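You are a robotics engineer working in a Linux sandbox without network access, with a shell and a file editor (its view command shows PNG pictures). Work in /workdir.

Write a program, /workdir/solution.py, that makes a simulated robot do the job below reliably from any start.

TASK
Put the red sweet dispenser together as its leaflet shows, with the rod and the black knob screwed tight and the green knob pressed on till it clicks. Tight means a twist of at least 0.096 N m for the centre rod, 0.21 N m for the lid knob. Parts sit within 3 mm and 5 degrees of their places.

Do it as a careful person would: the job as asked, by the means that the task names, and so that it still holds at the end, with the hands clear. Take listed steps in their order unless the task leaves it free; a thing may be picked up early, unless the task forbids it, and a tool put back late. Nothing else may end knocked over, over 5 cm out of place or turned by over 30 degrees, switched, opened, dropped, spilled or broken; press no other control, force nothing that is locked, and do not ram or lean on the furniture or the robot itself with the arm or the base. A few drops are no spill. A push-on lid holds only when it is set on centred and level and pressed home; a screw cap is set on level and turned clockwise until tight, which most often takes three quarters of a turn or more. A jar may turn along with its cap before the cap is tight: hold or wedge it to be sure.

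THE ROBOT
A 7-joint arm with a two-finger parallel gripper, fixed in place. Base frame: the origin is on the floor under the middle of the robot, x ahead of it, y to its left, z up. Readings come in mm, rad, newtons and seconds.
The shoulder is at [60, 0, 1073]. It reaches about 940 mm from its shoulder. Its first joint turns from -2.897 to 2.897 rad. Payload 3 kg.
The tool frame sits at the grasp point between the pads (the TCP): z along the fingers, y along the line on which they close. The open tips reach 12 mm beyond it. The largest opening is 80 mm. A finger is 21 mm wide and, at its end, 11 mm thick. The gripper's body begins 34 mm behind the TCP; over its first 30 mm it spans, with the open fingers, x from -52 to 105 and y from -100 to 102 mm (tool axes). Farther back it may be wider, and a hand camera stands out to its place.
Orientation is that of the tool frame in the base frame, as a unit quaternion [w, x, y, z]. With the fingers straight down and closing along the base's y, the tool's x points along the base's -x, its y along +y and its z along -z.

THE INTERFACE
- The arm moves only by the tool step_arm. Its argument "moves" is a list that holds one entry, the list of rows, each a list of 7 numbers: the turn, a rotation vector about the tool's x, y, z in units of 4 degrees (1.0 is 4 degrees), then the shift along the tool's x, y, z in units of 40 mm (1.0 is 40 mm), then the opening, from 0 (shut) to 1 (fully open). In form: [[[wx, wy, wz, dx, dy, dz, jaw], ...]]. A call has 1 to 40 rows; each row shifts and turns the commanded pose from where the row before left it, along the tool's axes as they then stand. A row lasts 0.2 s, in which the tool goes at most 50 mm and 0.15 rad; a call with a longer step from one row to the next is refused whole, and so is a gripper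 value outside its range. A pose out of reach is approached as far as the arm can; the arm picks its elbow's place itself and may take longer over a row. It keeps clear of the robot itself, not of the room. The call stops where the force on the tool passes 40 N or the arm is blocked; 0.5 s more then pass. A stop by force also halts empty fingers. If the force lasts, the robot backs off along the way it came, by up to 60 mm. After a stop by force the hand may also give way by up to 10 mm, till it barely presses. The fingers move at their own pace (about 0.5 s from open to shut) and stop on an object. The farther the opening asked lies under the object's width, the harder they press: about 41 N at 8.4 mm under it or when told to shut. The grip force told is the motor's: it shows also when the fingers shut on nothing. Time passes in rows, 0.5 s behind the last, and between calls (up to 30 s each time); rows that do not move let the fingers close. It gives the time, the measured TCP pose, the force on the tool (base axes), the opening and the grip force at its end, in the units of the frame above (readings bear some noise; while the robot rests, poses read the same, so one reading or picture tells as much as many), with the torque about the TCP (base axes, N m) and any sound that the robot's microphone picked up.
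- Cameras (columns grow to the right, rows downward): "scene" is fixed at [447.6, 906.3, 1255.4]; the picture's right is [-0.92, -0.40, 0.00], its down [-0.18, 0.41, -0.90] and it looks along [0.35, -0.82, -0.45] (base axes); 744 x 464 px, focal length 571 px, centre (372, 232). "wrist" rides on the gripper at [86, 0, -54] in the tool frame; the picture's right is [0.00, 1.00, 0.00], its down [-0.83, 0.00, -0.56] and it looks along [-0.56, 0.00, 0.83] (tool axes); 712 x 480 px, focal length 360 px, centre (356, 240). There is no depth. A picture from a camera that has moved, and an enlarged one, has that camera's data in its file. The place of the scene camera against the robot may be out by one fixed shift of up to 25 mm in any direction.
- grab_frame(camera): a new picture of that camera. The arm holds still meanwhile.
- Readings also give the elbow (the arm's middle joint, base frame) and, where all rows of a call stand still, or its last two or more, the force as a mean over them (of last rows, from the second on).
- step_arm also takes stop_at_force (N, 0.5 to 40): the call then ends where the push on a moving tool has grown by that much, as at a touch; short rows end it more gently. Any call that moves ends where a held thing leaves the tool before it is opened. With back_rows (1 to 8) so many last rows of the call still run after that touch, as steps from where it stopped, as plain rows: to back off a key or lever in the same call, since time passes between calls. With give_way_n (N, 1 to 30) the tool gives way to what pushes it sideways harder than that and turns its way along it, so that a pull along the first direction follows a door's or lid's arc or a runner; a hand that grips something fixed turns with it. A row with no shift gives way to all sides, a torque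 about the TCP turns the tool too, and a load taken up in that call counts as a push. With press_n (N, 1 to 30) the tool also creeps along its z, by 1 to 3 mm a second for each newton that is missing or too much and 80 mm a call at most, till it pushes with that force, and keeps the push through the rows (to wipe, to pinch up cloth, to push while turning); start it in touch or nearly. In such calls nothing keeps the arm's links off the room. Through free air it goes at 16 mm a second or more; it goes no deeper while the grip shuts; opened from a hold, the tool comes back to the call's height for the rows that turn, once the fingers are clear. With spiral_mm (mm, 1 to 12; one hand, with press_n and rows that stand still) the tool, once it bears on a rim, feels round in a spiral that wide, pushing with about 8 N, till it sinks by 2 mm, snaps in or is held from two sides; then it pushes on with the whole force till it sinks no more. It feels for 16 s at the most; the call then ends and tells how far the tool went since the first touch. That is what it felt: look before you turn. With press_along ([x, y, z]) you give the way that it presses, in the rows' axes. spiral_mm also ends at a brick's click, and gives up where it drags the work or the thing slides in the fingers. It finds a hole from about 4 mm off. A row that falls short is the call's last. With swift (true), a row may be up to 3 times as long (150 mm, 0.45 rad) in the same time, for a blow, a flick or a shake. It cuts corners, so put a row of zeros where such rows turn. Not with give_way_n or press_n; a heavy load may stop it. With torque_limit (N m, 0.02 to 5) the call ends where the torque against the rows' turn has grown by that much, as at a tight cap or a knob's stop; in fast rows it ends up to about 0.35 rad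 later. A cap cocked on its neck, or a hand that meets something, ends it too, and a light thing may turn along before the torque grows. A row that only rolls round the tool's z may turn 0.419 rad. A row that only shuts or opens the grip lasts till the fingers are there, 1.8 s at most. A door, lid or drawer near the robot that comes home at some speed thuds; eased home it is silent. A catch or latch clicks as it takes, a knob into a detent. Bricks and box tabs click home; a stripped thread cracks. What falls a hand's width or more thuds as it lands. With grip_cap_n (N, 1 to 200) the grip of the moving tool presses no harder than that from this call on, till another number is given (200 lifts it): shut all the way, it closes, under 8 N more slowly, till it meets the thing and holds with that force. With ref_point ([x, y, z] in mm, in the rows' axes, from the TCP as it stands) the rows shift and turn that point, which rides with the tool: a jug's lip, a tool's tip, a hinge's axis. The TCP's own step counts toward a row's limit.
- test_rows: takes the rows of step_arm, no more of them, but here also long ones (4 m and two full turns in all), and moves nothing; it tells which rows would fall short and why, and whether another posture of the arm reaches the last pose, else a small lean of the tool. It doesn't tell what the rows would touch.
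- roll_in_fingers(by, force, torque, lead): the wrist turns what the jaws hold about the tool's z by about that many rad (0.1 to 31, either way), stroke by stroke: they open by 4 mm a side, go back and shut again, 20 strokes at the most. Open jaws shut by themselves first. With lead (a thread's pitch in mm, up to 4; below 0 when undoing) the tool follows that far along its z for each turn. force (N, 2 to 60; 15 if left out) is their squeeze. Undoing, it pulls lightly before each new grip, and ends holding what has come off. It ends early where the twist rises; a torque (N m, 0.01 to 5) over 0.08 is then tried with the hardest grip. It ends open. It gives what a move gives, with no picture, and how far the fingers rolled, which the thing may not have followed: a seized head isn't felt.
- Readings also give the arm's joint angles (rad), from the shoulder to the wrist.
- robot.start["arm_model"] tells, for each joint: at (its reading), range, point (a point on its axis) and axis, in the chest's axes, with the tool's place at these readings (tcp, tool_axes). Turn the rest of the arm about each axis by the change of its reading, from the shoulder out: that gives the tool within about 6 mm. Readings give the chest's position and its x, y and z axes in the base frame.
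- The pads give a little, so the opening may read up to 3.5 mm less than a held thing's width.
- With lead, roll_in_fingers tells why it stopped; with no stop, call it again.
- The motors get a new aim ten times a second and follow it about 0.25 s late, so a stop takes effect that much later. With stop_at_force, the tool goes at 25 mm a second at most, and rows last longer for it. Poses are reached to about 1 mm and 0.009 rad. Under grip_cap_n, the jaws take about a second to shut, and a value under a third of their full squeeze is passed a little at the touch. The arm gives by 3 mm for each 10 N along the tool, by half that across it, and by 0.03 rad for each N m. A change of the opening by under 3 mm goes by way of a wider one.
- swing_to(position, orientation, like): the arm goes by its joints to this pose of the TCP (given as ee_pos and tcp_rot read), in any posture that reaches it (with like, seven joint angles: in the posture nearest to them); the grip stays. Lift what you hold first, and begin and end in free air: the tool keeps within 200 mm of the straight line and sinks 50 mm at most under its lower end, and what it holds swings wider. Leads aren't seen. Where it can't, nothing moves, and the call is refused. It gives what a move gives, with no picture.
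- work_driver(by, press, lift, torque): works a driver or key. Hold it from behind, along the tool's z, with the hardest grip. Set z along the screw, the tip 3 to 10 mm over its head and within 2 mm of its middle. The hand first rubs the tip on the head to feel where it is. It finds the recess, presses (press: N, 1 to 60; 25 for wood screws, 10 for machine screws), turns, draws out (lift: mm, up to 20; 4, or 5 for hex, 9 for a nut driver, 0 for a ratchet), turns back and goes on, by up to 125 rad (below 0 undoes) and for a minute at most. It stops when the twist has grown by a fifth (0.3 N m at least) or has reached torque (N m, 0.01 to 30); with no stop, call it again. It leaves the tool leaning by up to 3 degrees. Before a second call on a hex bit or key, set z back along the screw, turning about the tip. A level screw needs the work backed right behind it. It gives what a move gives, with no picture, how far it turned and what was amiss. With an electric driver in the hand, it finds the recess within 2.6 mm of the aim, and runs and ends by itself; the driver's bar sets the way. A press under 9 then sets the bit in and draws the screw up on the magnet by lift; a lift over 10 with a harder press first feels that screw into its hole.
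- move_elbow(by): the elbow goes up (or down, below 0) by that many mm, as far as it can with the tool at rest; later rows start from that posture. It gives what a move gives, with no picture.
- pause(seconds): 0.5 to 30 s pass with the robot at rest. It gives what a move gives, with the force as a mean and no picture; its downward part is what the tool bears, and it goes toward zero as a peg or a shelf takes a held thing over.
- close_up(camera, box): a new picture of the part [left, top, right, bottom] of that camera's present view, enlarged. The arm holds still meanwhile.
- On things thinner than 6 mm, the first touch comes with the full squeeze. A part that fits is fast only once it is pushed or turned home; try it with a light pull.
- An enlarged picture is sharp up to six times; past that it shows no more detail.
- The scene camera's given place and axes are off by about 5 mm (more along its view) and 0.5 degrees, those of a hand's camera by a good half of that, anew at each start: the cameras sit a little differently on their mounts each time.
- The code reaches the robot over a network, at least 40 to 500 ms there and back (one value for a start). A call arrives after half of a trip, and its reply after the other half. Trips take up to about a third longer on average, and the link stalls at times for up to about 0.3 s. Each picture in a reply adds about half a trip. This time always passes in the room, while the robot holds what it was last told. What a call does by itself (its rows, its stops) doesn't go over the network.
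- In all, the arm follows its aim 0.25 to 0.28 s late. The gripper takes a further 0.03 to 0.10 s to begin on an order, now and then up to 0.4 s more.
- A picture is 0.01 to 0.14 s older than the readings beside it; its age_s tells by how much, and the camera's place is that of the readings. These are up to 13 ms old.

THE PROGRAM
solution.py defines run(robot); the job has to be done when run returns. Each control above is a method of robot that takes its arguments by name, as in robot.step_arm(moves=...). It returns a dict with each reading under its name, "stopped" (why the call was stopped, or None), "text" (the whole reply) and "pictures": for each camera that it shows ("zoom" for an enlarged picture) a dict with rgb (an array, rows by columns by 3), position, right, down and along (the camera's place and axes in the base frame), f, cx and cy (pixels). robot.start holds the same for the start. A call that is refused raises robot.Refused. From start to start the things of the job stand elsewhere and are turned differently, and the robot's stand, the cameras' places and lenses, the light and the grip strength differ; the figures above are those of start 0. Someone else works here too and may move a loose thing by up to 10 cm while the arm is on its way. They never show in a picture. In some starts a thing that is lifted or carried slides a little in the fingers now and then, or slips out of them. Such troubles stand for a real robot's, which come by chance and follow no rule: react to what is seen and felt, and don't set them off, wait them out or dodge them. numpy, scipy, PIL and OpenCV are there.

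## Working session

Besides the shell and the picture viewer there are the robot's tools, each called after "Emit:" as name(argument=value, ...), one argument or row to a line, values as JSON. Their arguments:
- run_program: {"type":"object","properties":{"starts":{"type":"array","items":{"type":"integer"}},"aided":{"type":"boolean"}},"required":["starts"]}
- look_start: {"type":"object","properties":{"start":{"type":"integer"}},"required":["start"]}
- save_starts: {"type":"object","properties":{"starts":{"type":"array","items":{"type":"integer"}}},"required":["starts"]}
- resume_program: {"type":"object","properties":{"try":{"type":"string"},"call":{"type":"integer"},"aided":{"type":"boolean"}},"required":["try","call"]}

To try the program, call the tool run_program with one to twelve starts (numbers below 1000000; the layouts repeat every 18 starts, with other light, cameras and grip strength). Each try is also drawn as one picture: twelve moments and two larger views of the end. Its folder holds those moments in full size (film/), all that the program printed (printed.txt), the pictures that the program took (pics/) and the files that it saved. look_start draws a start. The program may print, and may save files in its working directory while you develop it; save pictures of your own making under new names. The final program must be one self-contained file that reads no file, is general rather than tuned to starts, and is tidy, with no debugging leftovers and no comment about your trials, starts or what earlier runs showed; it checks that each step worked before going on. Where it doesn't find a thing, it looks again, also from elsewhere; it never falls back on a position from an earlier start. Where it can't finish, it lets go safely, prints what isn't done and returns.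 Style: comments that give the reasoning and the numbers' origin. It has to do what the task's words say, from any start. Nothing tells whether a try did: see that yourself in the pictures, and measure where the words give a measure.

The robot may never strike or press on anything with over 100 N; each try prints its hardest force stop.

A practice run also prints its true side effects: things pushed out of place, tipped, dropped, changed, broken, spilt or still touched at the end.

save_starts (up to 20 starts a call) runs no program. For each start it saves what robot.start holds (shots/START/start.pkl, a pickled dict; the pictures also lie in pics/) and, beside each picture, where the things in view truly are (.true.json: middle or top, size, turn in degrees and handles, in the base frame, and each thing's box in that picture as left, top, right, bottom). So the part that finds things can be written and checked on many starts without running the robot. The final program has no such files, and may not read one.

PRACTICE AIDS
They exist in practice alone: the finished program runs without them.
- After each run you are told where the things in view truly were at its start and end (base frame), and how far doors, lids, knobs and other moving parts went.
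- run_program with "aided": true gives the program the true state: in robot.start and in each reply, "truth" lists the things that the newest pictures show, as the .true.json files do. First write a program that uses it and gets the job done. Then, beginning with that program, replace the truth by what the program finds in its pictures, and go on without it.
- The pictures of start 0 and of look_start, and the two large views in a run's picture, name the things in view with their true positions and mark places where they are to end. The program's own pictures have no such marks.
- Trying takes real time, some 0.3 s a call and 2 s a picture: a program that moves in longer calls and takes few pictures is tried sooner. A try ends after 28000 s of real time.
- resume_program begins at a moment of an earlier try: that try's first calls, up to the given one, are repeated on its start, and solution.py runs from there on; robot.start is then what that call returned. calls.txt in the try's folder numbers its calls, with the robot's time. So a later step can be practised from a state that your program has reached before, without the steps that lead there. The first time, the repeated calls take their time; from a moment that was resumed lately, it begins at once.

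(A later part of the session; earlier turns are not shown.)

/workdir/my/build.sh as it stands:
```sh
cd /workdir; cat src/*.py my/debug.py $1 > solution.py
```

```bash
cd /workdir; sed -n 1,320p src/f_job.py
```

```text
# ---------------------------------------------------------------- the job

PITCH = 1.25        # both threads are M8
FINGER_ROOM = 9.0   # between each open finger and the part on the way down
HOVER = 50.0        # above the grip: the fingertips are then clear of the tallest stud
CRAMPED = 2.5       # the cost of a grip with only a few mm round both fingers and hand
GIVE = 0.3          # mm for each N along the tool, from the data sheet


def raised(tools, by):
    """Tool poses moved upward, but square to the closing line so that the fingers pass the part."""
    tools = np.array(tools)
    closing = tools[..., :3, 1]
    tools[..., :3, 3] += by * unit(UP - closing * closing[..., 2:])
    return tools


class Job(Scene):
    """Picks the parts up one by one and puts them in their places."""

    def __init__(self, arm):
        super().__init__(arm)
        self.missed = []        # tool poses of grips that didn't work
        self.moved = []         # the parts that have been stood aside

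    # ---- choosing grips

    def awkwardness(self, poses, opening, obstacles, rises, least=0.5):
        """For tool poses and those above them: 0 with room all round, infinite where they don't fit."""
        poses = np.array(poses)
        points = hand_points(opening)
        body, fingers = points[:len(HAND)], points[len(HAND):]
        around = [o for o in obstacles if o[0] is not TABLE]
        _, _, skew, roll, _ = posture(poses)
        cost = 0.1 * abs(roll) + 4 * skew
        for rise in rises:
            live = np.flatnonzero(np.isfinite(cost))
            if not len(live):
                break
            above = raised(poses[live], rise)
            rooms = np.array([clearance(above, body, obstacles), clearance(above, fingers, around),
                              clearance(above, fingers, [(TABLE, self.places[TABLE])])])
            cramped = (1 - rooms[:2] / [[20], [8]]).clip(0).sum(0) / len(rises)
            cost[live] += np.where(rooms.min(0) > least, 2 * cramped, np.inf)
        return cost

    def best_seating(self, part, grip, least=0.5):
        """(cost, pose, room for a clockwise stroke) of the part's best turn in its seat."""
        seats = [self.site @ part.seat @ s for s in ([np.eye(4)] if part.shape is GUARD else spins(10))]
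        cost = self.awkwardness(np.array(seats) @ grip, part.width + 8, self.things(part.shape),
                                (0, part.entry - part.seat[2, 3] + 8, HOVER, HOVER + 25), least)
        strokes = np.cumprod([np.roll(np.isfinite(cost), k) for k in range(1, 31)], 0).sum(0) * 10 * DEG
        if part.torque:
            # A screw may be let go only once it has caught, so its first stroke should be long.
            cost = np.where(strokes > 2, cost + 0.5 * (300 * DEG - strokes), np.inf)
        return cost.min(), seats[cost.argmin()], strokes[cost.argmin()]

    def free_spots(self, shape):
        """Places on the table, each with its cost: the more room and the nearer the dispenser, the better."""
        spots, chosen = self.table_spots(30), []
        spots = spots[self.inset(spots) > 80]
        room = np.min([other.distance(carry(inverse(place), spots + 5 * UP))
                       for other, place in self.things(TABLE, shape)], 0) - shape.radius
        cost = (0.1 * length(spots - self.site[:3, 3]) - room.clip(max=70)) / 40
        for k in np.argsort(cost):
            if room[k] > 0 and len(chosen) < 8 and (length(spots[chosen] - spots[k]) > 50).all():
                chosen.append(k)
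        if not chosen:
            raise Setback("the table is too full")
        return spots[chosen], cost[chosen] - cost[chosen[0]]

    def best_parking(self, part, grip, least=0.5):
        """(cost, pose) for putting the part on a free spot of the table.

        It may be let go at under half the slant at which it would tip over. The hand
        can turn it by about a right angle at a time, so what can't be stood up is laid
        on its side, where it can be gripped from its top's end; or at least it is moved.
        """
        shape, obstacles = part.shape, self.things(part.shape)
        spots, spot_costs = self.free_spots(shape)
        for slant in [*np.arange(0, 0.45 * shape.tipping, 12 * DEG), *[90 * DEG, 102 * DEG] * shape.tall,
                      *[np.pi] * stands_on_head(shape)]:
            attitudes = [spin @ shift(z=2 * (slant > 1)) @ settled(shape, turn(*angle * grip[:3, 1]))
                         for spin in spins(30) for angle in {slant, -slant}]
            stands = np.array([shift(*spot) @ attitude for spot in spots for attitude in attitudes])
            cost = (5 * slant + np.repeat(spot_costs, len(attitudes))
                    + self.awkwardness(stands @ grip, part.width + 8, obstacles, (0, HOVER), least))
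            if np.isfinite(cost.min()):
                break
        live = np.flatnonzero(np.isfinite(cost))
        if len(live) and 1 < slant < 3:
            lying = [nearest_rest(shape, stand, self.site[2, 3]) for stand in stands[live]]
            cost[live] += np.min([self.awkwardness([self.grip_at(part, pose, yaw, lean) for pose in lying],
                                                   part.width + 2 * FINGER_ROOM, obstacles, (0, HOVER))
                                  for yaw, lean in ((0, 45 * DEG), (np.pi, -45 * DEG))], 0).clip(max=5)
        return cost.min(), stands[cost.argmin()]

    def grip_at(self, part, pose, yaw, lean, roll=0.0, offset=(0, 0, 0)):
        """A tool pose on the part. It leans about the line on which the fingers close.

        A round grip allows any such lean. The drum's axis is kept on the side
        where the hand bulges less, and a rod that lies is held near its middle.
        """
        if tilt(pose) > 135 * DEG:
            pose = flipped(part.shape, pose)
        floor = ROD.middle[2] - 12 if part.shape is ROD and tilt(pose) > 45 * DEG else part.floor
        height = floor + 1.5 + 11.5 * np.cos(lean) + 10.5 * abs(np.sin(lean))
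        tool = pose @ turn(z=yaw) @ shift(*offset) @ shift(0, part.wall, height) @ hand(0, lean) @ turn(x=roll)
        # On a part that lies, the fingertips are drawn back from the table, by 8 mm at most.
        lowest = tool[2, 3] + 11.5 * tool[2, 2] - 10.5 * abs(tool[2, 0])
        return shift(z=np.clip(self.site[2, 3] + 2 - lowest, 0, 8)) @ tool

    def regret(self, tools):
        """The cost of trying again what has failed."""
        return np.array([2.0 * sum(apart(tool, old) < 20 and length(rotvec(inverse(tool) @ old)) < 0.4
                                   for old in self.missed) for tool in tools])

    def choose_grip(self, part, pose, ending):
        """(cost, tool pose) of the grip that best suits both where the part is and where it goes."""
        # A screw is started by turning the hand round it, which needs a nearly upright hand.
        screwing = part.torque and ending == self.best_seating
        best = (np.inf, None)
        for lean in sorted(np.arange(-90, 91, 5) * DEG, key=abs):
            leaning = abs(lean) * (5 if screwing else 1.5)
            if leaning > best[0] or abs(lean) > tilt(pose) + (11 if screwing else 61) * DEG:
                break
            tools = [self.grip_at(part, pose, yaw, lean) for yaw in np.arange(0, 360, 10) * DEG]
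            cost = leaning + self.regret(tools) + self.awkwardness(
                tools, part.width + 2 * FINGER_ROOM, self.things(part.shape), (0, 20, HOVER))
            # Only the guard isn't round, so that it matters where round it the grip is.
            for k in np.argsort(cost)[:len(cost) if part.shape is GUARD else 1]:
                if cost[k] < best[0]:
                    total = cost[k] + ending(part, inverse(pose) @ tools[k])[0]
                    best = min(best, (total, tools[k]), key=lambda b: b[0])
        LOG("grip", part.name, ending.__name__, round(best[0], 2), best[1] is not None and polar(best[1]) / (DEG, 1, 1, DEG, DEG, DEG))
        return best

    def cramped_grip(self, part, pose):
        """(tool pose, opening) for a part that is hemmed in: a search for the grip with most room.

        A low part may be gripped high, a little askew, and off centre, so that the
        closing fingers drag it along; 7 mm of it stay between the pads.
        """
        low = part.shape.middle[2] < 20
        spare = min(2 * part.shape.middle[2] - part.floor - 8.5, 9)
        # Yaw, lean, roll, and the offsets along the pads, along the closing line and upward.
        limits = np.array([np.inf, 45 * DEG + np.arcsin(length(pose[:2, 2]).clip(max=1)), 15 * DEG * low, 5, min(18, 36 - part.width / 2) * low, spare])
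        obstacles = [(other, place) for other, place in self.things(part.shape, TABLE)
                     if other.distance(carry(inverse(place), pose[:3, 3])) < 250]
        random = np.random.default_rng(len(self.missed))

        def opening(x):
            return part.width + 2 * abs(x[4]) + 8 + 20 * abs(x[2])

        def rated(x):
            x = x.clip(-limits, limits)
            x[5] = np.clip(x[5], 0, max(spare - part.width / 2 * abs(x[2]), 0))
            tool, points = self.grip_at(part, pose, *x[:3], x[3:]), hand_points(opening(x))
            room = min(clearance([raised(tool, rise) for rise in (0, 20, HOVER)], points, obstacles).min(),
                       clearance([tool], points, [(TABLE, self.places[TABLE])])[0] + 3)
            return min(room, 8) - length(x[2:] * (4, 0.1, 0.04, 0.1)) - self.regret([tool])[0], room, x, tool

        sizes = np.r_[np.pi, limits[1:]]
        found = [rated(random.uniform(-1, 1, 6) * sizes) for _ in range(600)]
        for scale in (0.3, 0.25, 0.2, 0.15, 0.1, 0.07):
            found = sorted(found, key=lambda f: -f[0])[:20]
            found += [rated(f[2] + scale * random.normal(size=6) * sizes * (0.2, 0.5, 1, 1, 1, 1))
                      for f in found for _ in range(10)]
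        _, room, x, tool = max(found, key=lambda f: f[0])
        LOG("cramped", part.name, round(room, 1), x / (DEG, DEG, DEG, 1, 1, 1), polar(tool) / (DEG, 1, 1, DEG, DEG, DEG))
        if room < -1:
            raise Setback("no grip suits it")
        return tool, opening(x)

    # ---- holding

    def holds(self, part):
        """The pads give by up to 3.5 mm; shut on nothing they read 0."""
        return max(part.width - 4.5, 0.8) < self.arm.width < part.width + 3

    def last_look(self, part):
        """Where the part is now, in case it was moved while the arm was on its way."""
        shape, pose, hiders = part.shape, self.places[part.shape], self.hiders(part.shape)
        views = [self.arm.look(carry(pose, shape.middle), shape.radius + 15)]
        if unhidden(carry(pose, shape.hull), views[0].eye, hiders).mean() < 0.5:
            LOG("last look hidden")
            return pose
        seen = best_match(shape, [pose], views, grid(6, 0.5), 0.5, hiders)[1]
        seen = fit(shape, seen, views, spread(shape, sliding(seen) / 2), hiders, (1, 0.8, 0.6, 0.6))
        score = match(shape, seen, views, slack=0.6, hiders=hiders)[0]
        SNAP(self, "last look", part, views, seen)
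        LOG("last look", round(score, 2), show(inverse(pose) @ seen)[[0, 1, 5]], TRUE(part, seen))
        # A part that has toppled matches less well; an empty place scores under 0.3.
        if score < (0.38 if tilt(pose) > 6 * DEG else part.sure):
            raise Setback("it isn't where it was")
        return seen

    def take_hold(self, part, tool, opening=None):
        """Grips the part with the tool at this pose."""
        arm, shape = self.arm, part.shape
        grip = inverse(self.places[shape]) @ tool
        self.missed.append(tool)        # until it has worked
        self.go(raised(tool, HOVER))
        pose = self.places[shape] = self.last_look(part)
        arm.grip(opening or part.width + 2 * FINGER_ROOM)
        arm.follow([raised(pose @ grip, 25), pose @ grip], 4, stop_at_force=5)
        if apart(arm.pose, pose @ grip) > 3:
            LOG("  met", show(inverse(pose @ grip) @ arm.pose), arm.force)
            raise Setback("the fingers met something")
        arm.grip(0)
        LOG("gripped", arm.width, arm.reply["grip_force"], arm.force, show(inverse(pose @ grip) @ arm.pose))
        if not self.holds(part):
            raise Setback("the fingers didn't shut on it")
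        self.missed.pop()
        # The pads square and centre what they grip.
        held = inverse(arm.pose) @ pose
        point = carry(held, grip[2, 3] * UP)
        squared = swing(held[:3, 2], unit(held[:3, 2] * (1, 0, 1)))
        self.load = (shape, shift(point[0], -part.wall, point[2]) @ squared @ shift(*-point) @ held)
        del self.places[shape]
        self.check_load(part, lifted=False)

    def lift(self, part, height):
        """Tells whether the part came up. None weighs 3 N, and 11 N would lift the dispenser."""
        start = self.arm.aim
        free = self.move(part, [shift(z=height) @ start], 4, stop_at_force=6)
        if not free:
            self.move(part, [start], 2, stop_at_force=6)
        return free

    def check_load(self, part, lifted=True):
        """Looks whether the part has slid in the fingers; returns the picture."""
        arm, shape = self.arm, part.shape
        if not self.holds(part):
            raise Setback("it slipped out of the fingers")
        pose, hiders = arm.pose @ self.load[1], self.hiders(shape, BASE, *(p.shape for p in self.fitted))
        view = arm.look(carry(pose, shape.middle), shape.radius + 60)
        pose = arm.pose @ self.load[1]
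        SNAP(self, "load", part, [view], pose)
        # Between two pads it can only shift along them and pivot, and mostly it just sinks.
        # One picture shows depth poorly, so the wider a guess is, the better it has to fit.
        shifts = grid(15, 1, arm.pose[:3, 0], arm.pose[:3, 2])
        sunk = -np.arange(16)[:, None] * UP
        pivots = [arm.pose @ turn(y=a * DEG) @ self.load[1] for a in range(-30, 31, 2)]
        guesses = [(0.07, [pose], sunk[:1]), (0.13, [pose], shifts[lifted | (abs(shifts[:, 2]) < 1.5)])]
        if lifted:
            guesses += [(0.08, [pose], sunk), (0.13, pivots, sunk), (0.18, pivots, shifts)]
        best = max(match(shape, pose, [view], slack=0.4, hiders=hiders)[0], part.sure - 0.1)
        scores, was = [best], self.load[1]  #D
        for handicap, poses, tried in guesses:
            guess = best_match(shape, poses, [view], tried, 0.6, hiders)[1]
            for _ in range(2):
                guess = fit(shape, guess, [view], spread(shape, FREE / 2), hiders, (1.5, 1.2, 1, 0.8, 0.6))
            score = match(shape, guess, [view], slack=0.4, hiders=hiders)[0]
            if score - handicap > best:
                best, self.load = score - handicap, (shape, inverse(arm.pose) @ guess)
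            scores.append(score)  #D
        LOG("  in hand", np.array(scores), show(self.load[1] @ inverse(was)).round(1), TRUE(part, arm.pose @ self.load[1], arm.pose), "SLID" * int(was is not self.load[1]))
        return view

    def release(self, part):
        """Opens just enough for the narrow well, and draws the hand up."""
        arm = self.arm
        if self.load:
            self.places[part.shape], self.load = arm.pose @ self.load[1], None
        if arm.width < part.width + 5:
            arm.grip(part.width + 8)
        arm.follow([raised(arm.aim, HOVER)], 5, stop_at_force=8)
        if clearance([arm.aim], hand_points(80), self.things(), np.inf)[0] > 0:
            arm.grip(80)

    def set_down(self, part):
        """Puts the held part on the table, to be gripped anew."""
        self.check_load(part)
        grip = inverse(self.load[1])
        cost, stand = self.best_parking(part, grip, least=-1.5)
        if not np.isfinite(cost):
            raise Setback("there is no place to put it down")
        self.go(shift(z=30) @ stand @ grip)
        self.check_load(part)
        self.move(part, [shift(z=5) @ stand @ inverse(self.load[1])], 4, stop_at_force=4)
        self.move(part, [shift(z=-10) @ self.arm.aim], 0.8, stop_at_force=2.5)
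        LOG("  set down", show(inverse(self.site) @ self.arm.pose @ self.load[1]), self.arm.force)
        self.ease(part)
        self.release(part)
        self.places[part.shape] = nearest_rest(part.shape, stand, self.site[2, 3])

    # ---- putting in

    def foot(self):
        """The held part's foot, in the dispenser's frame."""
        return carry(inverse(self.site) @ self.arm.pose, self.load[1][:3, 3])

    def move(self, part, poses, *steps, **options):
        """Follows poses with the part in the hand; tells whether nothing stopped it."""
        whole = self.arm.follow(poses, *steps, **options)
        if not self.holds(part):
            raise Setback("it slipped out of the fingers")
        return whole

    def bring(self, part):
        """Holds the part just over its seat, level and centred; returns the room for a stroke."""
        # The cup waits a little in front of its place, clear of the chute.
        hover = shift(*(-6 if part.shape is CUP else 0) * self.site[:3, 0]
                      + (part.entry - part.seat[2, 3] + 18) * UP)
        doubted = False
        for _ in range(6):
            held, site = self.load[1], self.site
            # The hand's model has margins of 1 mm and more, which a slide may use up.
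            cost, seat, stroke = self.best_seating(part, inverse(held), least=-1)
            if not np.isfinite(cost):
                raise Setback("it can't be put in as it is held")
            self.go(hover @ seat @ inverse(held))
            if not self.track_dispenser([self.check_load(part)]) and not doubted:
                self.recover_dispenser()
                doubted = True
            elif self.load[1] is held and apart(self.site, site) < 2:
                return stroke
        raise Setback("it keeps sliding in the fingers")
```

```bash
cd /workdir; sed -n 321,620p src/f_job.py
```

```text
    def centre(self, part, place):
        """Brings the foot over this place, 2 mm above the entry.

        Only by shifts: a turn, however small, would leave the hand up to half a degree off.
        """
        for height in (4, 3, 2):
            miss = np.r_[place, part.entry + height] - self.foot()
            self.move(part, [shift(*self.site[:3, :3] @ miss) @ self.arm.aim], 2, stop_at_force=5)
            LOG("  centred", self.foot())

    def lower(self, part, height, step, force):
        """Lowers the foot to this height, or till it bears on something; returns its height."""
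        self.move(part, [shift(z=height - self.foot()[2]) @ self.arm.aim], step, stop_at_force=force)
        LOG("  lowered", self.foot(), self.arm.force, bool(self.arm.reply["stopped"]))
        return self.foot()[2]

    def press(self, part, force, rows, **options):
        """Pushes straight down, however the hand leans; returns the foot's height."""
        self.move(part, [self.arm.aim], rest=rows, press_n=force,
                  press_along=(-self.arm.aim[2, :3]).tolist(), **options)
        LOG("  press", force, options, self.foot(), self.arm.force, self.arm.reply["moment"], self.arm.reply["stopped"], EXTRA(self.arm.reply))
        return self.foot()[2]

    def ease(self, part):
        """Takes the push off."""
        self.move(part, [shift(z=GIVE * max(self.arm.force[2], 0)) @ self.arm.aim], 1)

    def find_snag(self, part):
        """Lifts the part off what it bears on; returns the level direction from its axis to that.

        The place follows from how the force and the torque on the tool change.
        """
        arm = self.arm
        self.press(part, 3.5, 6)
        tool, foot = arm.pose[:3, 3], carry(arm.pose, self.load[1][:3, 3])
        force, moment = arm.force, np.array(arm.reply["moment"])
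        self.move(part, [shift(z=4) @ arm.aim], 2, rest=3)
        force, moment = force - arm.force, 1000 * (moment - arm.reply["moment"])
        snag = tool + np.cross(force, moment) / max(force @ force, 1)
        snag += force * (foot - snag)[2] / max(force[2], 1)
        LOG("  snag", force, (self.site[:3, :3].T @ (snag - foot)).round(), self.foot())
        return unit((self.site[:3, :3].T @ (snag - foot))[:2])

    def is_down(self, part):
        return self.foot()[2] < part.seat[2, 3] + 1.8

    def slide_on(self, part):
        """For the parts that chamfers guide over the post or the rod."""
        depth = part.seat[2, 3]
        self.centre(part, part.seat[:2, 3])
        self.lower(part, depth - 2, 1.5, 5)
        for options in ({}, {}, {"spiral_mm": 3}):
            if part.shape is GUARD and self.foot()[2] < depth + 5:
                self.clear_keys(part)
            if not self.is_down(part):
                self.press(part, 8, 12, **options)
        return self.is_down(part)

    def clear_keys(self, part):
        """Two keys, 3 mm high, leave the guard 4 degrees each way: it is turned off the one it is on."""
        for _ in range(4):
            if not self.is_down(part):
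                side = np.sign(self.find_snag(part)[1])
                axis = shift(*carry(self.arm.pose, self.load[1][:3, 3]))
                self.move(part, [axis @ turn(z=side * 4 * DEG) @ inverse(axis) @ self.arm.aim], 2, 0.02)
                self.lower(part, part.seat[2, 3] - 2, 0.8, 4)

    def sink_drum(self, part):
        """Its recess has half a mm of play and no chamfer: a ring of places is tried round it.

        Once it is well inside, it settles level by itself when it is let go.
        """
        depth = part.seat[2, 3]
        for place in [(0, 0)] + [0.9 * np.array([np.cos(a), np.sin(a)]) for a in np.arange(5) * 144 * DEG]:
            self.centre(part, place)
            if self.lower(part, depth - 2, 0.6, 3) < depth + 4:
                if not self.is_down(part):
                    self.press(part, 6, 8)
                return True
        return False

    def stand_cup(self, part):
        """The chute overhangs its place by 1.5 mm, so it goes down in front, within the ring's play."""
        place, depth = part.seat[:2, 3], part.seat[2, 3]
        self.centre(part, place - (1.5, 0))
        if self.lower(part, depth + 1, 1, 4) < depth + 3:
            self.move(part, [shift(*self.site[:3, :2] @ (place - self.foot()[:2])) @ self.arm.aim], 1,
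                      stop_at_force=3)
            self.lower(part, depth - 2, 0.6, 3)
        return self.is_down(part)

    def snap_on(self, part):
        """Presses till the click and no harder, since a hard push also pries it sideways."""
        arm = self.arm
        arm.heard = ""
        self.centre(part, part.seat[:2, 3])
        self.lower(part, part.seat[2, 3] - 3, 0.8, 5)
        for force, options in [(8, {}), (12, {"spiral_mm": 3}), (20, {})]:
            if "snap" not in arm.heard:
                self.press(part, force, 8, **options)
        return "snap" in arm.heard.split("pop")[-1]

    def start_thread(self, part, stroke):
        """Turns the part onto its stud in one stroke, then tries it with a light pull."""
        arm = self.arm
        self.centre(part, part.seat[:2, 3])
        self.lower(part, part.thread - 4, 0.8, 4)
        if self.press(part, 4, 6) > part.thread + 2.5:      # it stands on the stud's end
            if self.press(part, 5, 8, spiral_mm=3) > part.thread + 2.5:
                return False
        axis = shift(*carry(arm.pose, self.load[1][:3, 3]))
        stroke = min(stroke, ROLL_LIMITS[1] - 0.3 - arm.reply["joint angles"][6])
        turned = [axis @ shift(z=-PITCH * a / 2 / np.pi) @ turn(z=-a) @ inverse(axis) @ arm.aim
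                  for a in np.linspace(0, stroke, 38)[1:]]
        self.move(part, turned, turn_step=0.145, press_n=4, press_along=(-arm.aim[2, :3]).tolist())
        LOG("  stroke", stroke, self.foot(), arm.force, arm.reply["stopped"], arm.reply["moment"])
        self.ease(part)
        start = arm.aim
        fast = not self.move(part, [shift(z=5) @ start], 0.4, stop_at_force=3)
        LOG("  pull", self.foot(), arm.force, fast)
        if fast:
            self.move(part, [start], 1)
        return fast

    def tighten(self, part):
        """Rolls the started part in the upright hand till the twist is reached."""
        arm = self.arm
        axis = carry(inverse(self.site) @ arm.pose, self.load[1][:3, 3])
        arm.grip(part.width + 12)
        self.places[part.shape], self.load = self.site @ shift(*axis), None
        arm.follow([self.site @ shift(*axis + (part.floor + 13) * UP)
                    @ hand(heading(inverse(self.site) @ arm.aim @ DOWN))], 2)
        for _ in range(6):
            arm.take(arm.robot.roll_in_fingers(by=31, force=15, torque=part.torque, lead=PITCH))
            arm.jaw = arm.width / 80
            LOG("  roll", show(inverse(self.site) @ arm.pose @ DOWN), arm.reply["stopped"], EXTRA(arm.reply), arm.reply["time"])
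            if "rose to the torque" in (arm.reply["stopped"] or ""):
                return
            if arm.width < part.width / 2:
                raise Setback("it fell off its thread")
        raise Setback("it doesn't get tight")

    def insert(self, part):
        """Puts the held part in, lifting it off and looking anew where it doesn't go."""
        way_in = {DRUM: self.sink_drum, GREEN_KNOB: self.snap_on, CUP: self.stand_cup}
        for attempt in range(3):
            if attempt:
                self.check_load(part)
                self.recover_dispenser()
            stroke = self.bring(part)
            if part.torque:
                if self.start_thread(part, stroke):
                    return self.tighten(part)
            elif way_in.get(part.shape, self.slide_on)(part):
                return self.ease(part)
            LOG("  AGAIN")
            if not self.lift(part, part.entry + 10 - self.foot()[2]):       # it has caught after all
                return self.tighten(part) if part.torque else None
        raise Setback("it doesn't go in")

    def is_seated(self, part):
        """Looks whether the part sits within 2.5 mm and 4.5 degrees, if need be from other sides."""
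        shape = part.shape
        self.places[shape] = self.site @ part.seat
        views = [self.arm.look()]
        for attempt in range(2):
            if attempt:
                self.recover_dispenser()
                views.append(self.look_at(shape, self.site @ part.seat, views, margin=60))
            else:
                self.track_dispenser(views)
            seat, hiders = self.site @ part.seat, self.hiders(shape)
            SNAP(self, "seated", part, views, seat)
            pose = fit(shape, seat, views, spread(shape, FREE / 2), hiders, (3, 2, 1.5, 1, 0.8, 0.6))
            score = match(shape, pose, views, slack=0.7, hiders=hiders)[0]
            LOG("seated", part.name, round(score, 2), show(inverse(seat) @ pose), TRUE(part, pose), self.arm.reply["time"])
            rise = (carry(pose, shape.hull) - carry(seat, shape.hull))[:, 2]
            if (score > part.sure + 0.1 and apart(pose, seat) < 2.5 and abs(rise).max() < 3
                    and length(rotvec(inverse(seat) @ pose)) < 4.5 * DEG):
                del self.places[shape]
                return True
        return False

    # ---- the steps

    def free_hand(self, part):
        """Brings the hand back to free air, empty."""
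        arm = self.arm
        if self.load and self.holds(part):
            return self.set_down(part)
        if self.load:       # what slipped out is sought below the hand: in its seat, or on the table
            pose, seat = arm.pose @ self.load[1], self.site @ part.seat
            if length((pose - seat)[:2, 3]) > 15:
                seat = nearest_rest(part.shape, pose, self.site[2, 3])
            self.places[part.shape], self.load = seat, None
        if clearance([arm.aim], self.bulk(), self.things(), np.inf)[0] < 10:
            self.release(part)

    def move_aside(self, part):
        """Stands the part upright on a free spot, or at least brings it nearer to that."""
        pose = self.places[part.shape]
        cost, tool = self.choose_grip(part, pose, self.best_parking)
        if cost < CRAMPED + 4 * tilt(pose) + 6 * (tilt(pose) > 1):
            self.take_hold(part, tool)
        else:
            self.take_hold(part, *self.cramped_grip(part, pose))
        if not self.lift(part, 40):
            self.release(part)
            raise Setback("it doesn't come up")
        self.set_down(part)
        self.moved.append(part)

    def put_in(self, part):
        """A part that leans, lies, or can't well be gripped as its seat needs, is stood elsewhere first."""
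        pose = self.locate(part)
        cost, tool = self.choose_grip(part, pose, self.best_seating) if tilt(pose) < 6 * DEG else (np.inf, None)
        if tool is None or cost > CRAMPED + 1 + 2 * self.moved.count(part):
            self.move_aside(part)
            raise Setback("it can't be gripped as its seat needs")
        self.take_hold(part, tool)
        if self.lift(part, 40):
            self.insert(part)
        elif part.torque and length(self.foot()[:2]) < 3:       # it is on its thread already
            self.tighten(part)
        self.release(part)
        if not self.is_seated(part):
            raise Setback("it isn't in its place")
        self.fitted.append(part)

    def shut_in(self, part):
        """Whether the dispenser, once it is tall, may keep the hand from the part."""
        if part.shape not in self.places:
            return True
        before = PARTS[:PARTS.index(part)]
        then = Job(self.arm)
        then.fitted = before
        then.places = {shape: pose for shape, pose in self.places.items()
                       if all(shape is not p.shape for p in before)}
        pose = self.places[part.shape]
        # Its radius, 59 mm, and the reach of the hand or the forearm's plate, 135 mm, come to under 220 mm.
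        return apart(pose, self.site) < 220 and then.choose_grip(part, pose, then.best_parking)[0] > CRAMPED

    def fetch_out(self, part):
        self.locate(part)
        if self.shut_in(part):
            self.move_aside(part)

    def persist(self, step, part, attempts):
        """Does the step; after a setback it frees the hand and begins anew from what it sees."""
        for _ in range(attempts):
            try:
                if self.load:
                    self.free_hand(part)
                return step(part)
            except Setback as setback:
                LOG("SETBACK", part.name, setback, self.arm.width, show(inverse(self.site) @ self.arm.pose)[:3], self.arm.reply["time"])
                trouble = setback
                with suppress(Setback):
                    self.free_hand(part)
        raise Setback(f"{part.name}: {trouble}")

    def work(self):
        first = self.find_dispenser()
        self.find_furniture([first])
        self.measure_dispenser()
        views = [first] + self.survey()
        self.find_furniture(views)
        LOG("furniture", show(inverse(self.site) @ self.places[TABLE]), LEAFLET in self.places and show(inverse(self.site) @ self.places[LEAFLET]))
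        self.note_all(views)
        for k, part in enumerate(PARTS):
            if part.shape is ROD:       # from here on the dispenser is tall
                for later in filter(self.shut_in, PARTS[k + 1:]):
                    # Should this fail, the part gets another chance in its turn.
                    with suppress(Setback):
                        self.persist(self.fetch_out, later, 3)
            self.persist(self.put_in, part, 10)

    def withdraw(self):
        """Ends with the hand empty and well clear."""
        for part in PARTS:
            if self.load and self.load[0] is part.shape:
                # With no place for it, it is let down onto whatever is below.
                self.arm.follow([shift(z=-300) @ self.arm.aim], 4, stop_at_force=3)
                self.release(part)
        if BASE in self.places:
            with suppress(Setback):
                self.go(overview(bearing(self.site[:3, 3])))


def run(robot):
    job = Job(Arm(robot))
    try:
        job.work()
        print("The dispenser is put together.")
    except (Setback, robot.Refused) as trouble:
        print(f"Not done: {', '.join(p.name for p in PARTS if p not in job.fitted)} ({trouble}).")
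    job.withdraw()
```

```bash
cd /workdir; export OMP_NUM_THREADS=1 OPENBLAS_NUM_THREADS=1; cat my/debug.py; cat my/brief.sh; python3 my/mkresume.py runs/032_start91 700 "green knob"; sh my/build.sh my/x_resume.py; python3 -c "import solution"; rm -f log.txt snaps.pkl; sed -n 690,705p runs/032_start91/calls.txt | cut -c1-200
```

```text
np.set_printoptions(precision=2, suppress=True, linewidth=200, legacy="1.25")
_log = open("log.txt", "w")
def LOG(*a):
    if a[0] != "  free": print(*a, file=_log, flush=True)
def show(T): return np.r_[T[:3, 3], rotvec(T) / DEG]
def EXTRA(r): return [l[:150] for l in r['text'].split('\n') if l.split(':')[0] not in ('time','ee_pos','tcp_rot','force','moment','grip_width','grip_force','joint angles','elbow','chest position','chest axes','mean force','truth','stops so far','elbow') and not l.startswith(('joints allow','stopped'))]
NAMES = {p.shape: p.name for p in PARTS} | {BOARD: "board"}
import pickle as _pickle
_snaps = open("snaps.pkl", "wb")
_truth = {}
_TN = {'gear': 'drive gear', 'wheel': 'portion wheel', 'guard': 'guard plate', 'drum': 'dispenser drum', 'lid': 'dispenser lid', 'cup': 'catch cup', 'rod': 'centre rod', 'black knob': 'lid knob', 'green knob': 'turning knob'}
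_H = {'gear': 20, 'wheel': 26, 'guard': 15, 'drum': 110, 'lid': 24, 'cup': 34, 'rod': 127.5, 'black knob': 20, 'green knob': 24}
_View_init = View.__init__
def _init(self, picture, error, opening=None):
    _View_init(self, picture, error, opening)
    self.key = (np.array(picture["position"]), picture["f"], picture["cx"], opening)
View.__init__ = _init
class _Spy:
    def __init__(self, robot): self._r = robot; self.start = robot.start; self.Refused = robot.Refused; self.n = 0
    def __getattr__(self, name):
        def call(**k):
            r = getattr(self._r, name)(**k); self.n += 1
            if name == "step_arm" and "press_n" in k and not _truth.get("_said"): LOG("keys", list(r)); _truth["_said"] = 1
            if r.get("pictures") and r.get("truth"):
                _s = _truth.get('_said'); _truth.clear(); _truth['_said'] = _s; t = r["truth"]; t = t.get("things", t) if isinstance(t, dict) else t
                _truth.update({x["name"]: x for x in t if isinstance(x, dict) and "name" in x})
            if any(w in r["text"].lower() for w in ("sound", "heard", "thud", "click", "crack")) or (r.get("stopped") and "changed by as much" not in r["stopped"]):
                LOG("    [%d %s]" % (self.n, name), r.get("stopped"), EXTRA(r))
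            return r
        return call
def TRUE(part, pose, axes=np.eye(4)):
    t = _truth.get(_TN[part.name])
    if not t: return "-"
    mid = carry(pose, (-12 * (part.shape is GUARD), 0, _H[part.name] / 2))
    return "true" + str((axes[:3, :3].T @ (np.array(t["centre"]) - mid)).round(1)) + (" tilt %s" % t["tilt"] if t.get("tilt") else "")
def SNAP(job, tag, part, views, pose):
    _pickle.dump(dict(tag=tag, part=part and part.name, views=[v.key for v in views], pose=pose, error=job.arm.error.copy(), tool=job.arm.pose,
        places={NAMES.get(s, "base" if s is BASE else "table" if s is TABLE else "leaflet" if s is LEAFLET else "shelving"): p for s, p in job.places.items()},
        fitted=[p.name for p in job.fitted], load=job.load and job.load[1], truth=dict(_truth), call=job.arm.robot.n), _snaps); _snaps.flush()
_run = run
def run(robot):
    _run(_Spy(robot))
# usage: brief.sh dir from-pattern [n]
sed -n "/$2/,\$p" $1/log.txt | grep -vE "^  free|likeliest (board|gear|wheel|guard|lid|drum)" | cut -c1-${4:-170} | head -${3:-40}
load 696 green knob True
690 2013.4 s swing_to
691 2015.5 s swing_to
692 2016.0 s close_up
693 2017.7 s step_arm
694 2021.6 s step_arm
695 2023.5 s step_arm
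696 2023.9 s close_up
697 2027.2 s step_arm
698 2033.2 s swing_to
699 2039.9 s step_arm
700 2043.2 s step_arm
701 2043.7 s close_up
702 2050.8 s step_arm
703 2051.2 s close_up
704 2060.5 s step_arm
705 2060.9 s close_up
```

Emit:
resume_program(
  try="032_start91",
  call=700,
  aided=true,
)

```text
start 91: the program ran to its end; ended at 2378 s after 151 calls; force stops 0; side effects: di nut on the floor; picture: runs/034_start91/film.png
truly, at the start (base frame, mm): drive gear middle [592.0, -215.0, 750.0], turned 85.0 degrees; portion wheel middle [565.0, 394.0, 753.0], turned -167.0 degrees; guard plate middle [489.0, 240.0, 747.0], turned 118.0 degrees; dispenser drum middle [834.0, 360.0, 795.0], turned -113.0 degrees; dispenser lid middle [653.0, 223.0, 752.0], turned -124.0 degrees; catch cup middle [474.0, -155.0, 757.0], turned 50.0 degrees; centre rod middle [712.0, -238.0, 816.0], turned -77.0 degrees; lid knob middle [706.0, -330.0, 750.0], turned 166.0 degrees; turning knob middle [646.0, -322.0, 752.0], turned -113.0 degrees; dispenser base middle [594.0, 31.0, 795.0], turned -90.0 degrees
truly, at the end (base frame, mm): drive gear middle [634.0, 55.0, 816.0], turned 137.0 degrees; portion wheel middle [635.0, 55.0, 824.0], turned 163.0 degrees; guard plate middle [622.0, 55.0, 835.0], turned -89.0 degrees; dispenser drum middle [633.0, 55.0, 891.0], turned -174.0 degrees; dispenser lid middle [682.0, 46.0, 955.0], turned -111.0 degrees; catch cup middle [523.0, 57.0, 765.0], turned 79.0 degrees; centre rod middle [633.0, 55.0, 908.0], turned -90.0 degrees; lid knob middle [876.0, 1290.0, 10.0], turned 1.0 degrees; turning knob middle [632.0, -39.0, 812.0], turned -171.0 degrees; dispenser base middle [594.0, 32.0, 795.0], turned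 -91.0 degrees
done
```

```bash
cd /workdir; cat runs/034_start91/log.txt | cut -c1-190 | head -70; grep -n "black knob\|lid" runs/032_start91/log.txt | cut -c1-170 | tail -30
```

```text
  sway 222 51 [-1.93  1.09  1.48  2.38 -0.84  0.95 -1.18] [-0.05 -0.09 -0.05  2.56  0.54  0.41 -1.07]
  sway 130 36 [-1.88  0.56  1.66  2.54 -0.71  0.46 -0.17] [ 0.12 -0.14  0.03  2.44 -0.26  0.57  0.66]
  sway 95 47 [-1.87  0.3   2.04  2.4  -0.67  0.69  0.94] [ 0.43 -0.03  0.    2.06 -0.29  1.12  1.69]
perch 0.06 [-45.07  29.84 223.86] 106 true[  61.9 -280.  -203.1] tilt 90
  joints differ [-0.05  0.02  0.    2.    0.12  1.29  0.56] [0.131, 0.023, -0.18, 2.004, 0.129, 1.29, 0.555]
  likeliest board [(0.91, [67.0, -237.0, 0.0], 0), (0.9, [67.0, -237.0, 0.0], 0), (0.73, [69.0, -243.0, 0.0], 0)]
  likeliest cup [(0.85, [-158.0, -212.0, 0.0], 0), (0.85, [-158.0, -212.0, 0.0], 0), (0.47, [13.0, -244.0, 0.0], 0)]
  likeliest green knob [(0.77, [16.0, -258.0, 17.0], 90), (0.77, [15.0, -259.0, 17.0], 90), (0.76, [15.0, -258.0, 17.0], 90)]
  likeliest green knob [(0.79, [9.0, -250.0, 0.0], 0), (0.79, [9.0, -250.0, 0.0], 0), (0.78, [8.0, -249.0, 0.0], 0)]
  hole (0.6528143409943907, 1, 1) 1.1455569
inspect green knob 0.82 0.87 [  15.08 -258.02   17.  ] 90 true[ 1.1 -0.2  0.4] tilt 90
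grip green knob best_parking inf False
cramped green knob 7.9 [-22.46  91.8  -11.24  -4.49  -9.31   1.27] [-17.85 608.33 764.26 154.96  -1.66 -11.23]
last look 0.93 [0.   0.44 0.  ] true[0.6 0.9 0.4] tilt 90
gripped 32.6 26.9 [-0.05 -0.07  0.  ] [ 0.23 -0.34 -0.12 -0.12  0.08 -0.05]
  in hand [0.53 0.83 0.93] [-2.1 -0.   2.8  0.   0.1  0.4] true[ 0.5 -0.8 -1.3] tilt 90 SLID
  in hand [0.95 0.95 0.95 0.95 0.94 0.94] [-0.  0. -0.  0. -0. -0.] true[ 0.5 -0.8 -1.7] tilt 90 
  in hand [0.97 0.97 0.97 0.97 0.97 0.98] [-0.  0. -0.  0. -0. -0.] true[-0.  -0.5 -1.7] tilt 90 
  set down [-76.46 185.36  16.21  -6.51  90.55  23.04] [-0.3 -0.3  0.6]
SETBACK green knob it can't be gripped as its seat needs 79.7 [-62.82 190.41  75.02] 2169.8
  likeliest green knob [(0.78, [-63.0, 190.0, 0.0], 0), (0.77, [-64.0, 190.0, 0.0], 0), (0.44, [-55.0, 193.0, 0.0], 0)]
  hole (0.4387178380781577, 0, 0) 0.64898586
inspect green knob 0.94 0.8 [-76.91 185.06  17.  ] 90 true[0.6 0.5 0.4] tilt 90
grip green knob best_parking 2.67 [ 25.53 573.9  756.75  -7.03  55.     0.  ]
last look 0.81 [ 0. -0.  0.] true[0.6 0.5 0.4] tilt 90
gripped 32.7 27.3 [ 0.22 -0.19  0.03] [ 0.61 -0.46 -1.3  -0.02  0.32  0.08]
  in hand [0.87 0.88 0.88] [0. 0. 0. 0. 0. 0.] true[ 0.1  0.2 -1. ] tilt 90 
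  in hand [0.87 0.88 0.88 0.88 0.88 0.88] [0. 0. 0. 0. 0. 0.] true[-0.6  0.2 -0.8] tilt 90 
  in hand [0.88 0.91 0.89 0.91 0.91 0.91] [0. 0. 0. 0. 0. 0.] true[-1.2 -0.1 -0.2] tilt 12 
  set down [-127.19  187.67    3.56   -3.18   11.74   30.04] [-0.3  0.  -0.2]
SETBACK green knob it can't be gripped as its seat needs 79.6 [-125.51  188.63   73.94] 2244.6
  likeliest green knob [(0.97, [-122.0, 190.0, 0.0], 0), (0.97, [-122.0, 190.0, 0.0], 0)]
  hole (0.8634163798992298, 1, 1) 1.1836357
inspect green knob 0.96 0.95 [-121.94  189.82    0.  ] 0 true[1.  1.2 0.4]
grip green knob best_seating 1.29 [ 28.48 515.41 759.91   1.52 -25.     0.  ]
  joints differ [ 0.46  0.43  0.02  2.56 -0.04 -0.28 -0.01] [0.496, 0.429, -0.035, 2.55, -0.152, -0.276, 0.098]
last look 0.95 [0.7  0.38 0.  ] true[0.6 0.5 0.4]
gripped 32.8 27.2 [ 0.16 -0.03  0.1 ] [-0.22 -0.22 -0.75 -0.11 -0.12 -0.12]
  in hand [0.92 0.91 0.92] [-0. -0. -0.  0.  0.  0.] true[-1.   0.2 -0.2] 
  sway 28 28 [ 0.52 -0.17 -0.02  2.63  0.04  0.24 -0.07] [-0.2  -0.    0.    2.27  0.51  1.02 -2.06]
  joints differ [ 0.18 -0.   -0.37  2.27  0.51  1.02 -2.06] [0.307, 0.002, -0.503, 2.265, 0.51, 1.023, -2.061]
  in hand [0.93 0.92 0.92 0.92 0.92 0.92] [-0. -0. -0.  0.  0.  0.] true[-0.2 -0.4 -0.3] 
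  site 0.85 0.87 [-0.79  0.14  0.19]
  centred [  0.36 -92.98  74.94]
  centred [ -0.13 -94.39  74.04]
  centred [ -0.54 -93.39  74.14]
  lowered [  0.27 -93.89  70.84] [-0.4  0.6  0.2] True
keys ['stopped', 'text', 'time', 'ee_pos', 'tcp_rot', 'force', 'mean force', 'moment', 'grip_width', 'grip_force', 'joint angles', 'elbow', "joints allow a turn about the tool's z of", 'ches
  press 8 {} [ -0.26 -94.06  69.84] [-3.48  1.09  7.27] [0.0, 0.07, 0.01] None []
    [113 step_arm] stopped in row 8: it sank and bears again, or is held from two sides; the commanded pose is now the measured one ['the tool went since the first touch: [-0.5, 0.0, -9.6]',
  press 12 {'spiral_mm': 3} [ -0.87 -94.27  60.04] [-2.95  1.51  6.25] [0.02, 0.06, 0.01] stopped in row 8: it sank and bears again, or is held from two sides; the commanded pose is now the 
  site 0.83 0.84 [-0.67 -0.3   0.1 ]
seated green knob 0.97 [-0.96 -0.82  0.58 -0.03 -0.03 -0.  ] true[ 0.2  0.6 -0.1] 2313.6
  likeliest cup [(0.91, [-158.0, -212.0, 0.0], 0), (0.91, [-158.0, -212.0, 0.0], 0), (0.72, [-156.0, -204.0, 0.0], 0)]
inspect cup 0.92 0.87 [-158.29 -212.03    0.  ] 0 true[0.5 0.8 0.4]
grip cup best_seating 0.61 [-20.64 441.91 769.88   0.64 -15.     0.  ]
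last look 0.86 [ 0.64 -0.08  0.  ] true[-0.2  0.8  0.4]
gripped 53.4 26.9 [-0.01 -0.19  0.16] [ 0.31 -0.6  -0.38  0.29  0.14 -0.07]
  in hand [0.78 0.83 0.8 ] [-0.  0. -0.  0.  0.  0.] true[ 0.2  0.5 -0.8] 
  in hand [0.81 0.9  0.84 0.9  0.9  0.84] [-0.4 -0.1 -0.3 -0.4 -0.8  0.1] true[ 0.9  0.2 -0. ] SLID
  site 0.77 0.76 [-0.21 -0.09 -0.08]
  in hand [0.91 0.91 0.91 0.91 0.91 0.91] [-0.  0. -0. -0. -0. -0.] true[ 0.9  0.4 -0.5] tilt 1 
  site 0.78 0.78 [-0.5  -0.01 -0.03]
  centred [-109.77    0.45   17.07]
  centred [-110.67   -0.05   15.07]
  centred [-110.67   -0.05   15.07]
  lowered [-110.27   -0.35    8.47] [-0.3 -0.1  0.5] True
  lowered [-109.17    0.46    8.37] [ 0.4  0.2 -1.4] True
  site 0.74 0.74 [-0.16  0.05 -0.05]
seated cup 0.9 [-0.57  0.37  0.23  0.21 -0.49 -0.  ] true[-0.8  0.8  0.2] 2372.7
7:  likeliest lid [(0.95, [20.0, 168.0, 0.0], 0), (0.95, [20.0, 168.0, 0.0], 0), (0.25, [18.0, 145.0, 0.0], 0)]
9:  likeliest black knob [(0.91, [73.0, -385.0, 0.0], 0), (0.91, [73.0, -385.0, 0.0], 0), (0.78, [-152.0, 177.0, 0.0], 0)]
102:grip lid best_parking 0.15 [ 20.6  632.98 762.55 -70.6   -0.     0.  ]
181:  likeliest lid [(0.97, [17.0, 168.0, 0.0], 0), (0.97, [18.0, 168.0, 0.0], 0), (0.3, [19.0, 149.0, 0.0], 0)]
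182:inspect lid 0.97 0.95 [ 18.17 167.75   0.  ] 0 true[0.  0.4 0.4]
183:grip lid best_seating 0.13 [ 20.58 633.38 762.55 -70.58  -0.     0.  ]
189:DROPPED lid [  3.94   0.28 256.  ] -> [ -0.  -0. 212.] 0 1163.2
190:SETBACK lid practice drop 63.0 [  3.05  -0.28 279.21] 1163.2
191:  likeliest lid []
192:inspect lid 0.96 0.92 [ -0.52  -0.44 200.32] 0 true[0.  0.4 0.1]
193:grip lid best_seating 0.01 [  5.44 575.56 962.87   4.11   0.02   0.01]
204:seated lid 0.93 [-0.08 -0.26 -0.06 -0.05 -0.12  0.  ] true[0.6 0.2 0.5] 1235.2
205:  likeliest black knob [(0.93, [75.0, -385.0, 0.0], 0), (0.93, [75.0, -385.0, 0.0], 0), (0.5, [70.0, -370.0, 0.0], 0)]
207:inspect black knob 0.94 0.94 [  74.95 -385.06    0.  ] 0 true[0.6 0.6 0.4]
208:grip black knob best_seating inf False
209:grip black knob best_parking 1.87 [-27.12 725.18 758.49  97.12  35.     0.  ]
217:SETBACK black knob it can't be gripped as its seat needs 79.5 [ -5.51 159.12  70.13] 1300.2
218:  likeliest black knob [(0.97, [-3.0, 159.0, 0.0], 0), (0.75, [1.0, 158.0, 0.0], 0), (0.4, [-1.0, 148.0, 0.0], 0)]
220:inspect black knob 0.97 0.91 [ -3.05 159.62   0.  ] 0 true[0.3 0.3 0.4]
221:grip black knob best_seating 0.76 [ 20.58 610.65 754.55 -80.58  -0.    -0.  ]
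229:DROPPED black knob [ 24.3   42.66 257.22] -> [ 26.  42. 220.] 0 1346.2
230:SETBACK black knob practice drop 53.7 [ 24.91  41.37 272.56] 1346.2
231:  likeliest black knob [(0.42, [53.0, 34.0, 15.0], 90), (0.41, [70.0, 41.0, 15.0], 90), (0.24, [1.0, 64.0, 15.0], 90)]
232:inspect black knob 0.0 0.32 [58.82 26.4  18.62] 76 true[-42.   14.1 199.4]
233:  likeliest black knob [(0.79, [10.0, 78.0, 15.0], 90), (0.67, [2.0, 71.0, 0.0], 0), (0.56, [2.0, 77.0, 0.0], 0)]
234:inspect black knob 0.47 0.24 [ 7.06 82.56 15.  ] 90 true[ 27.4 -35.5 205.4]
238:  likeliest black knob [(0.04, [59.0, 40.0, 0.0], 0), (0.0, [67.0, -51.0, 0.0], 0), (0.0, [67.0, -27.0, 0.0], 0)]
240:inspect black knob 0.95 0.93 [ 25.08  41.84 210.58] 0 true[ 1.1  0.3 -0.1]
241:grip black knob best_seating 0.84 [  9.17 606.68 965.13  10.38   0.15  -0.  ]
257:seated black knob 0.97 [ 0.11  0.22 -0.74 -0.06 -0.1  -0.  ] true[0.4 0.8 1.2] 1613.0
```

View /workdir/runs/034_start91/film.png

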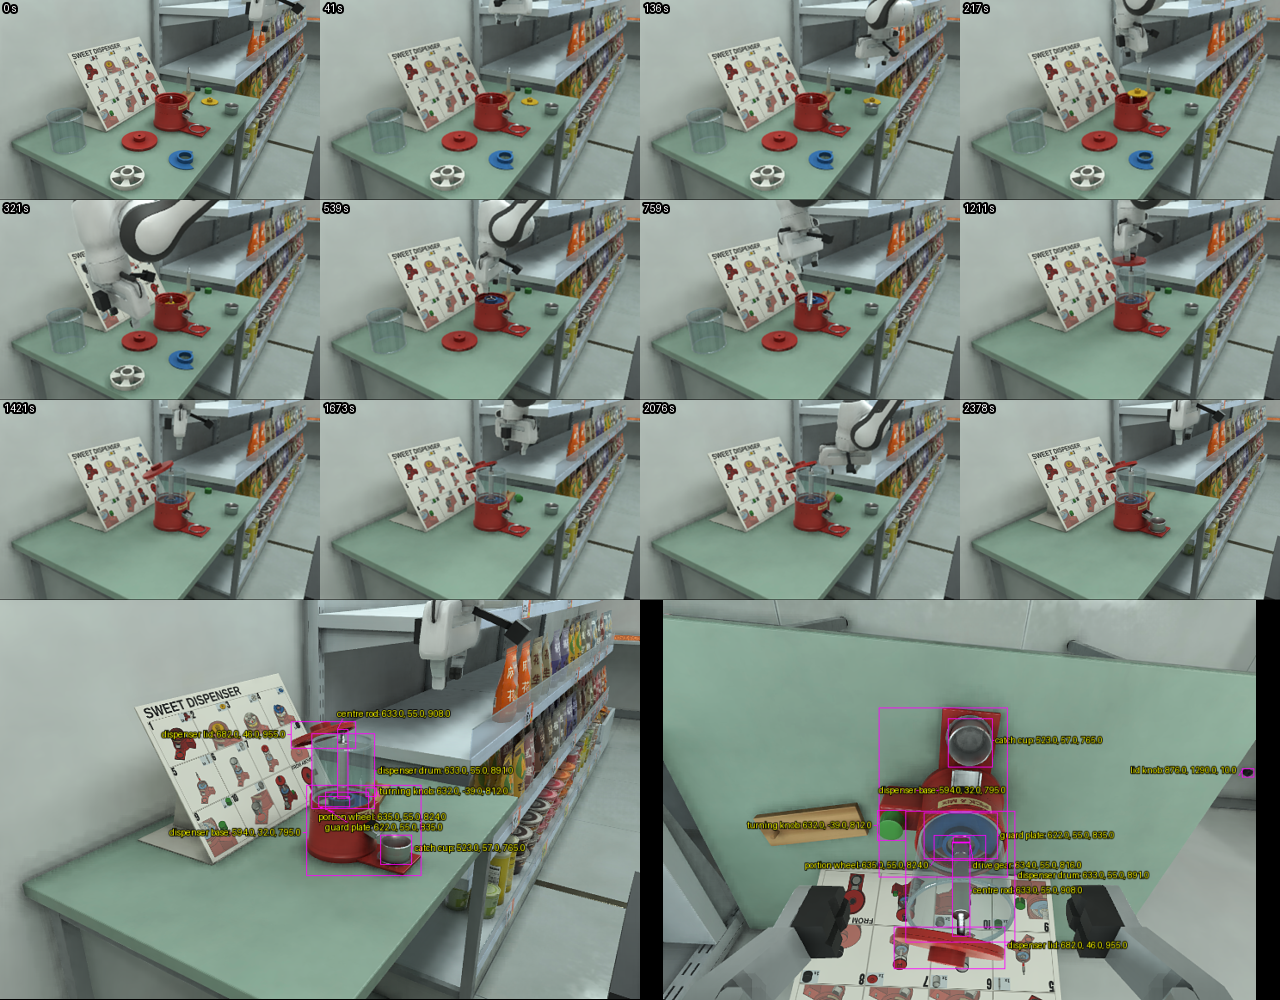

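```bash
cd /workdir; grep -n "sway" runs/032_start91/log.txt | cut -c1-170 | tail -12; cat my/x_flip.py | head -30
```

```text
314:  sway 150 62 [-0.35  0.33 -0.01  2.27 -2.27 -0.53  1.24] [-0.47  0.1   0.04  2.41  0.6   0.81 -2.2 ]
318:  sway 150 84 [-0.89  0.48  0.58  2.07 -2.83 -0.58  1.54] [-0.12 -0.22 -0.1   2.59  0.62  0.69 -1.64]
321:  sway 145 86 [-0.93  0.45  0.62  2.09 -2.83 -0.57  1.56] [-0.11 -0.16 -0.08  2.62  0.72  0.6  -1.74]
325:  sway 143 86 [-0.97  0.44  0.67  2.1  -2.85 -0.57  1.58] [-0.1  -0.19 -0.1   2.63  0.71  0.6  -1.72]
328:  sway 143 87 [-0.98  0.41  0.68  2.11 -2.83 -0.57  1.58] [-0.08 -0.21 -0.11  2.64  0.68  0.6  -1.69]
332:  sway 142 87 [-1.04  0.4   0.75  2.12 -2.85 -0.57  1.6 ] [-0.08 -0.16 -0.1   2.65  0.77  0.54 -1.78]
335:  sway 141 87 [-1.05  0.38  0.76  2.13 -2.84 -0.57  1.59] [-0.06 -0.18 -0.11  2.66  0.76  0.54 -1.76]
339:  sway 138 87 [-1.11  0.37  0.83  2.14 -2.86 -0.56  1.63] [-0.05 -0.21 -0.12  2.67  0.75  0.53 -1.74]
342:  sway 138 88 [-1.13  0.35  0.84  2.14 -2.84 -0.57  1.61] [-0.04 -0.23 -0.13  2.67  0.74  0.54 -1.73]
346:  sway 116 19 [-1.17  0.35  0.89  2.15 -2.86 -0.57  1.64] [ 0.53 -0.03  0.    2.67 -0.05  0.05  0.06]
347:  sway 24 19 [-1.17  0.35  0.89  2.15 -2.86 -0.57  1.64] [ 0.24  0.22  0.38  2.1  -3.42 -0.4   3.45]
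352:  sway 44 27 [ 1.25  0.64 -0.98  2.15 -1.68 -0.53  1.83] [ 0.55  0.6  -0.01  2.29  0.02 -0.2   0.  ]


def _practice(robot):
    """Lays parts down, stands knobs on their heads, and lets the program right them."""
    J = Job(Arm(robot)); arm = J.arm
    first = J.find_dispenser(); J.find_furniture([first]); J.measure_dispenser()
    views = [first] + J.survey(); J.find_furniture(views); J.note_all(views)
    rng = np.random.default_rng(int(robot.start["ee_pos"][0] * 10) % 1000)
    P = {p.name: p for p in PARTS}
    def turn_over(part, angle):
        """Parks it turned by angle about the closing line."""
        pose = J.locate(part); shape = part.shape
        spots, sc = J.free_spots(shape); sc = sc + rng.uniform(0, 1, len(sc))
        def ending(part, grip, least=0.5):
            atts = [s @ shift(z=2 + 8 * (shape is ROD)) @ settled(shape, turn(*a * grip[:3, 1])) for s in spins(30) for a in (angle, -angle)]
            stands = np.array([shift(*p) @ a for p in spots for a in atts])
            cost = np.repeat(sc, len(atts)) + J.awkwardness(stands @ grip, part.width + 8, J.things(shape), (0, HOVER), least)
            cost = cost + noise[:len(cost)]
            return cost.min(), stands[cost.argmin()]
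        noise = rng.uniform(0, 3, 1000)
        cost, tool = J.choose_grip(part, pose, ending)
        if tool is None: raise KeyError
        J.take_hold(part, tool); J.lift(part, 40)
        J.best_parking = ending
        try: J.set_down(part)
        finally: del J.best_parking
        LOG("TURNED", part.name, round(angle / DEG), arm.reply["time"])
    def stand(part):
        if arm.reply["time"] > limit: return
        pose = J.locate(part)
```

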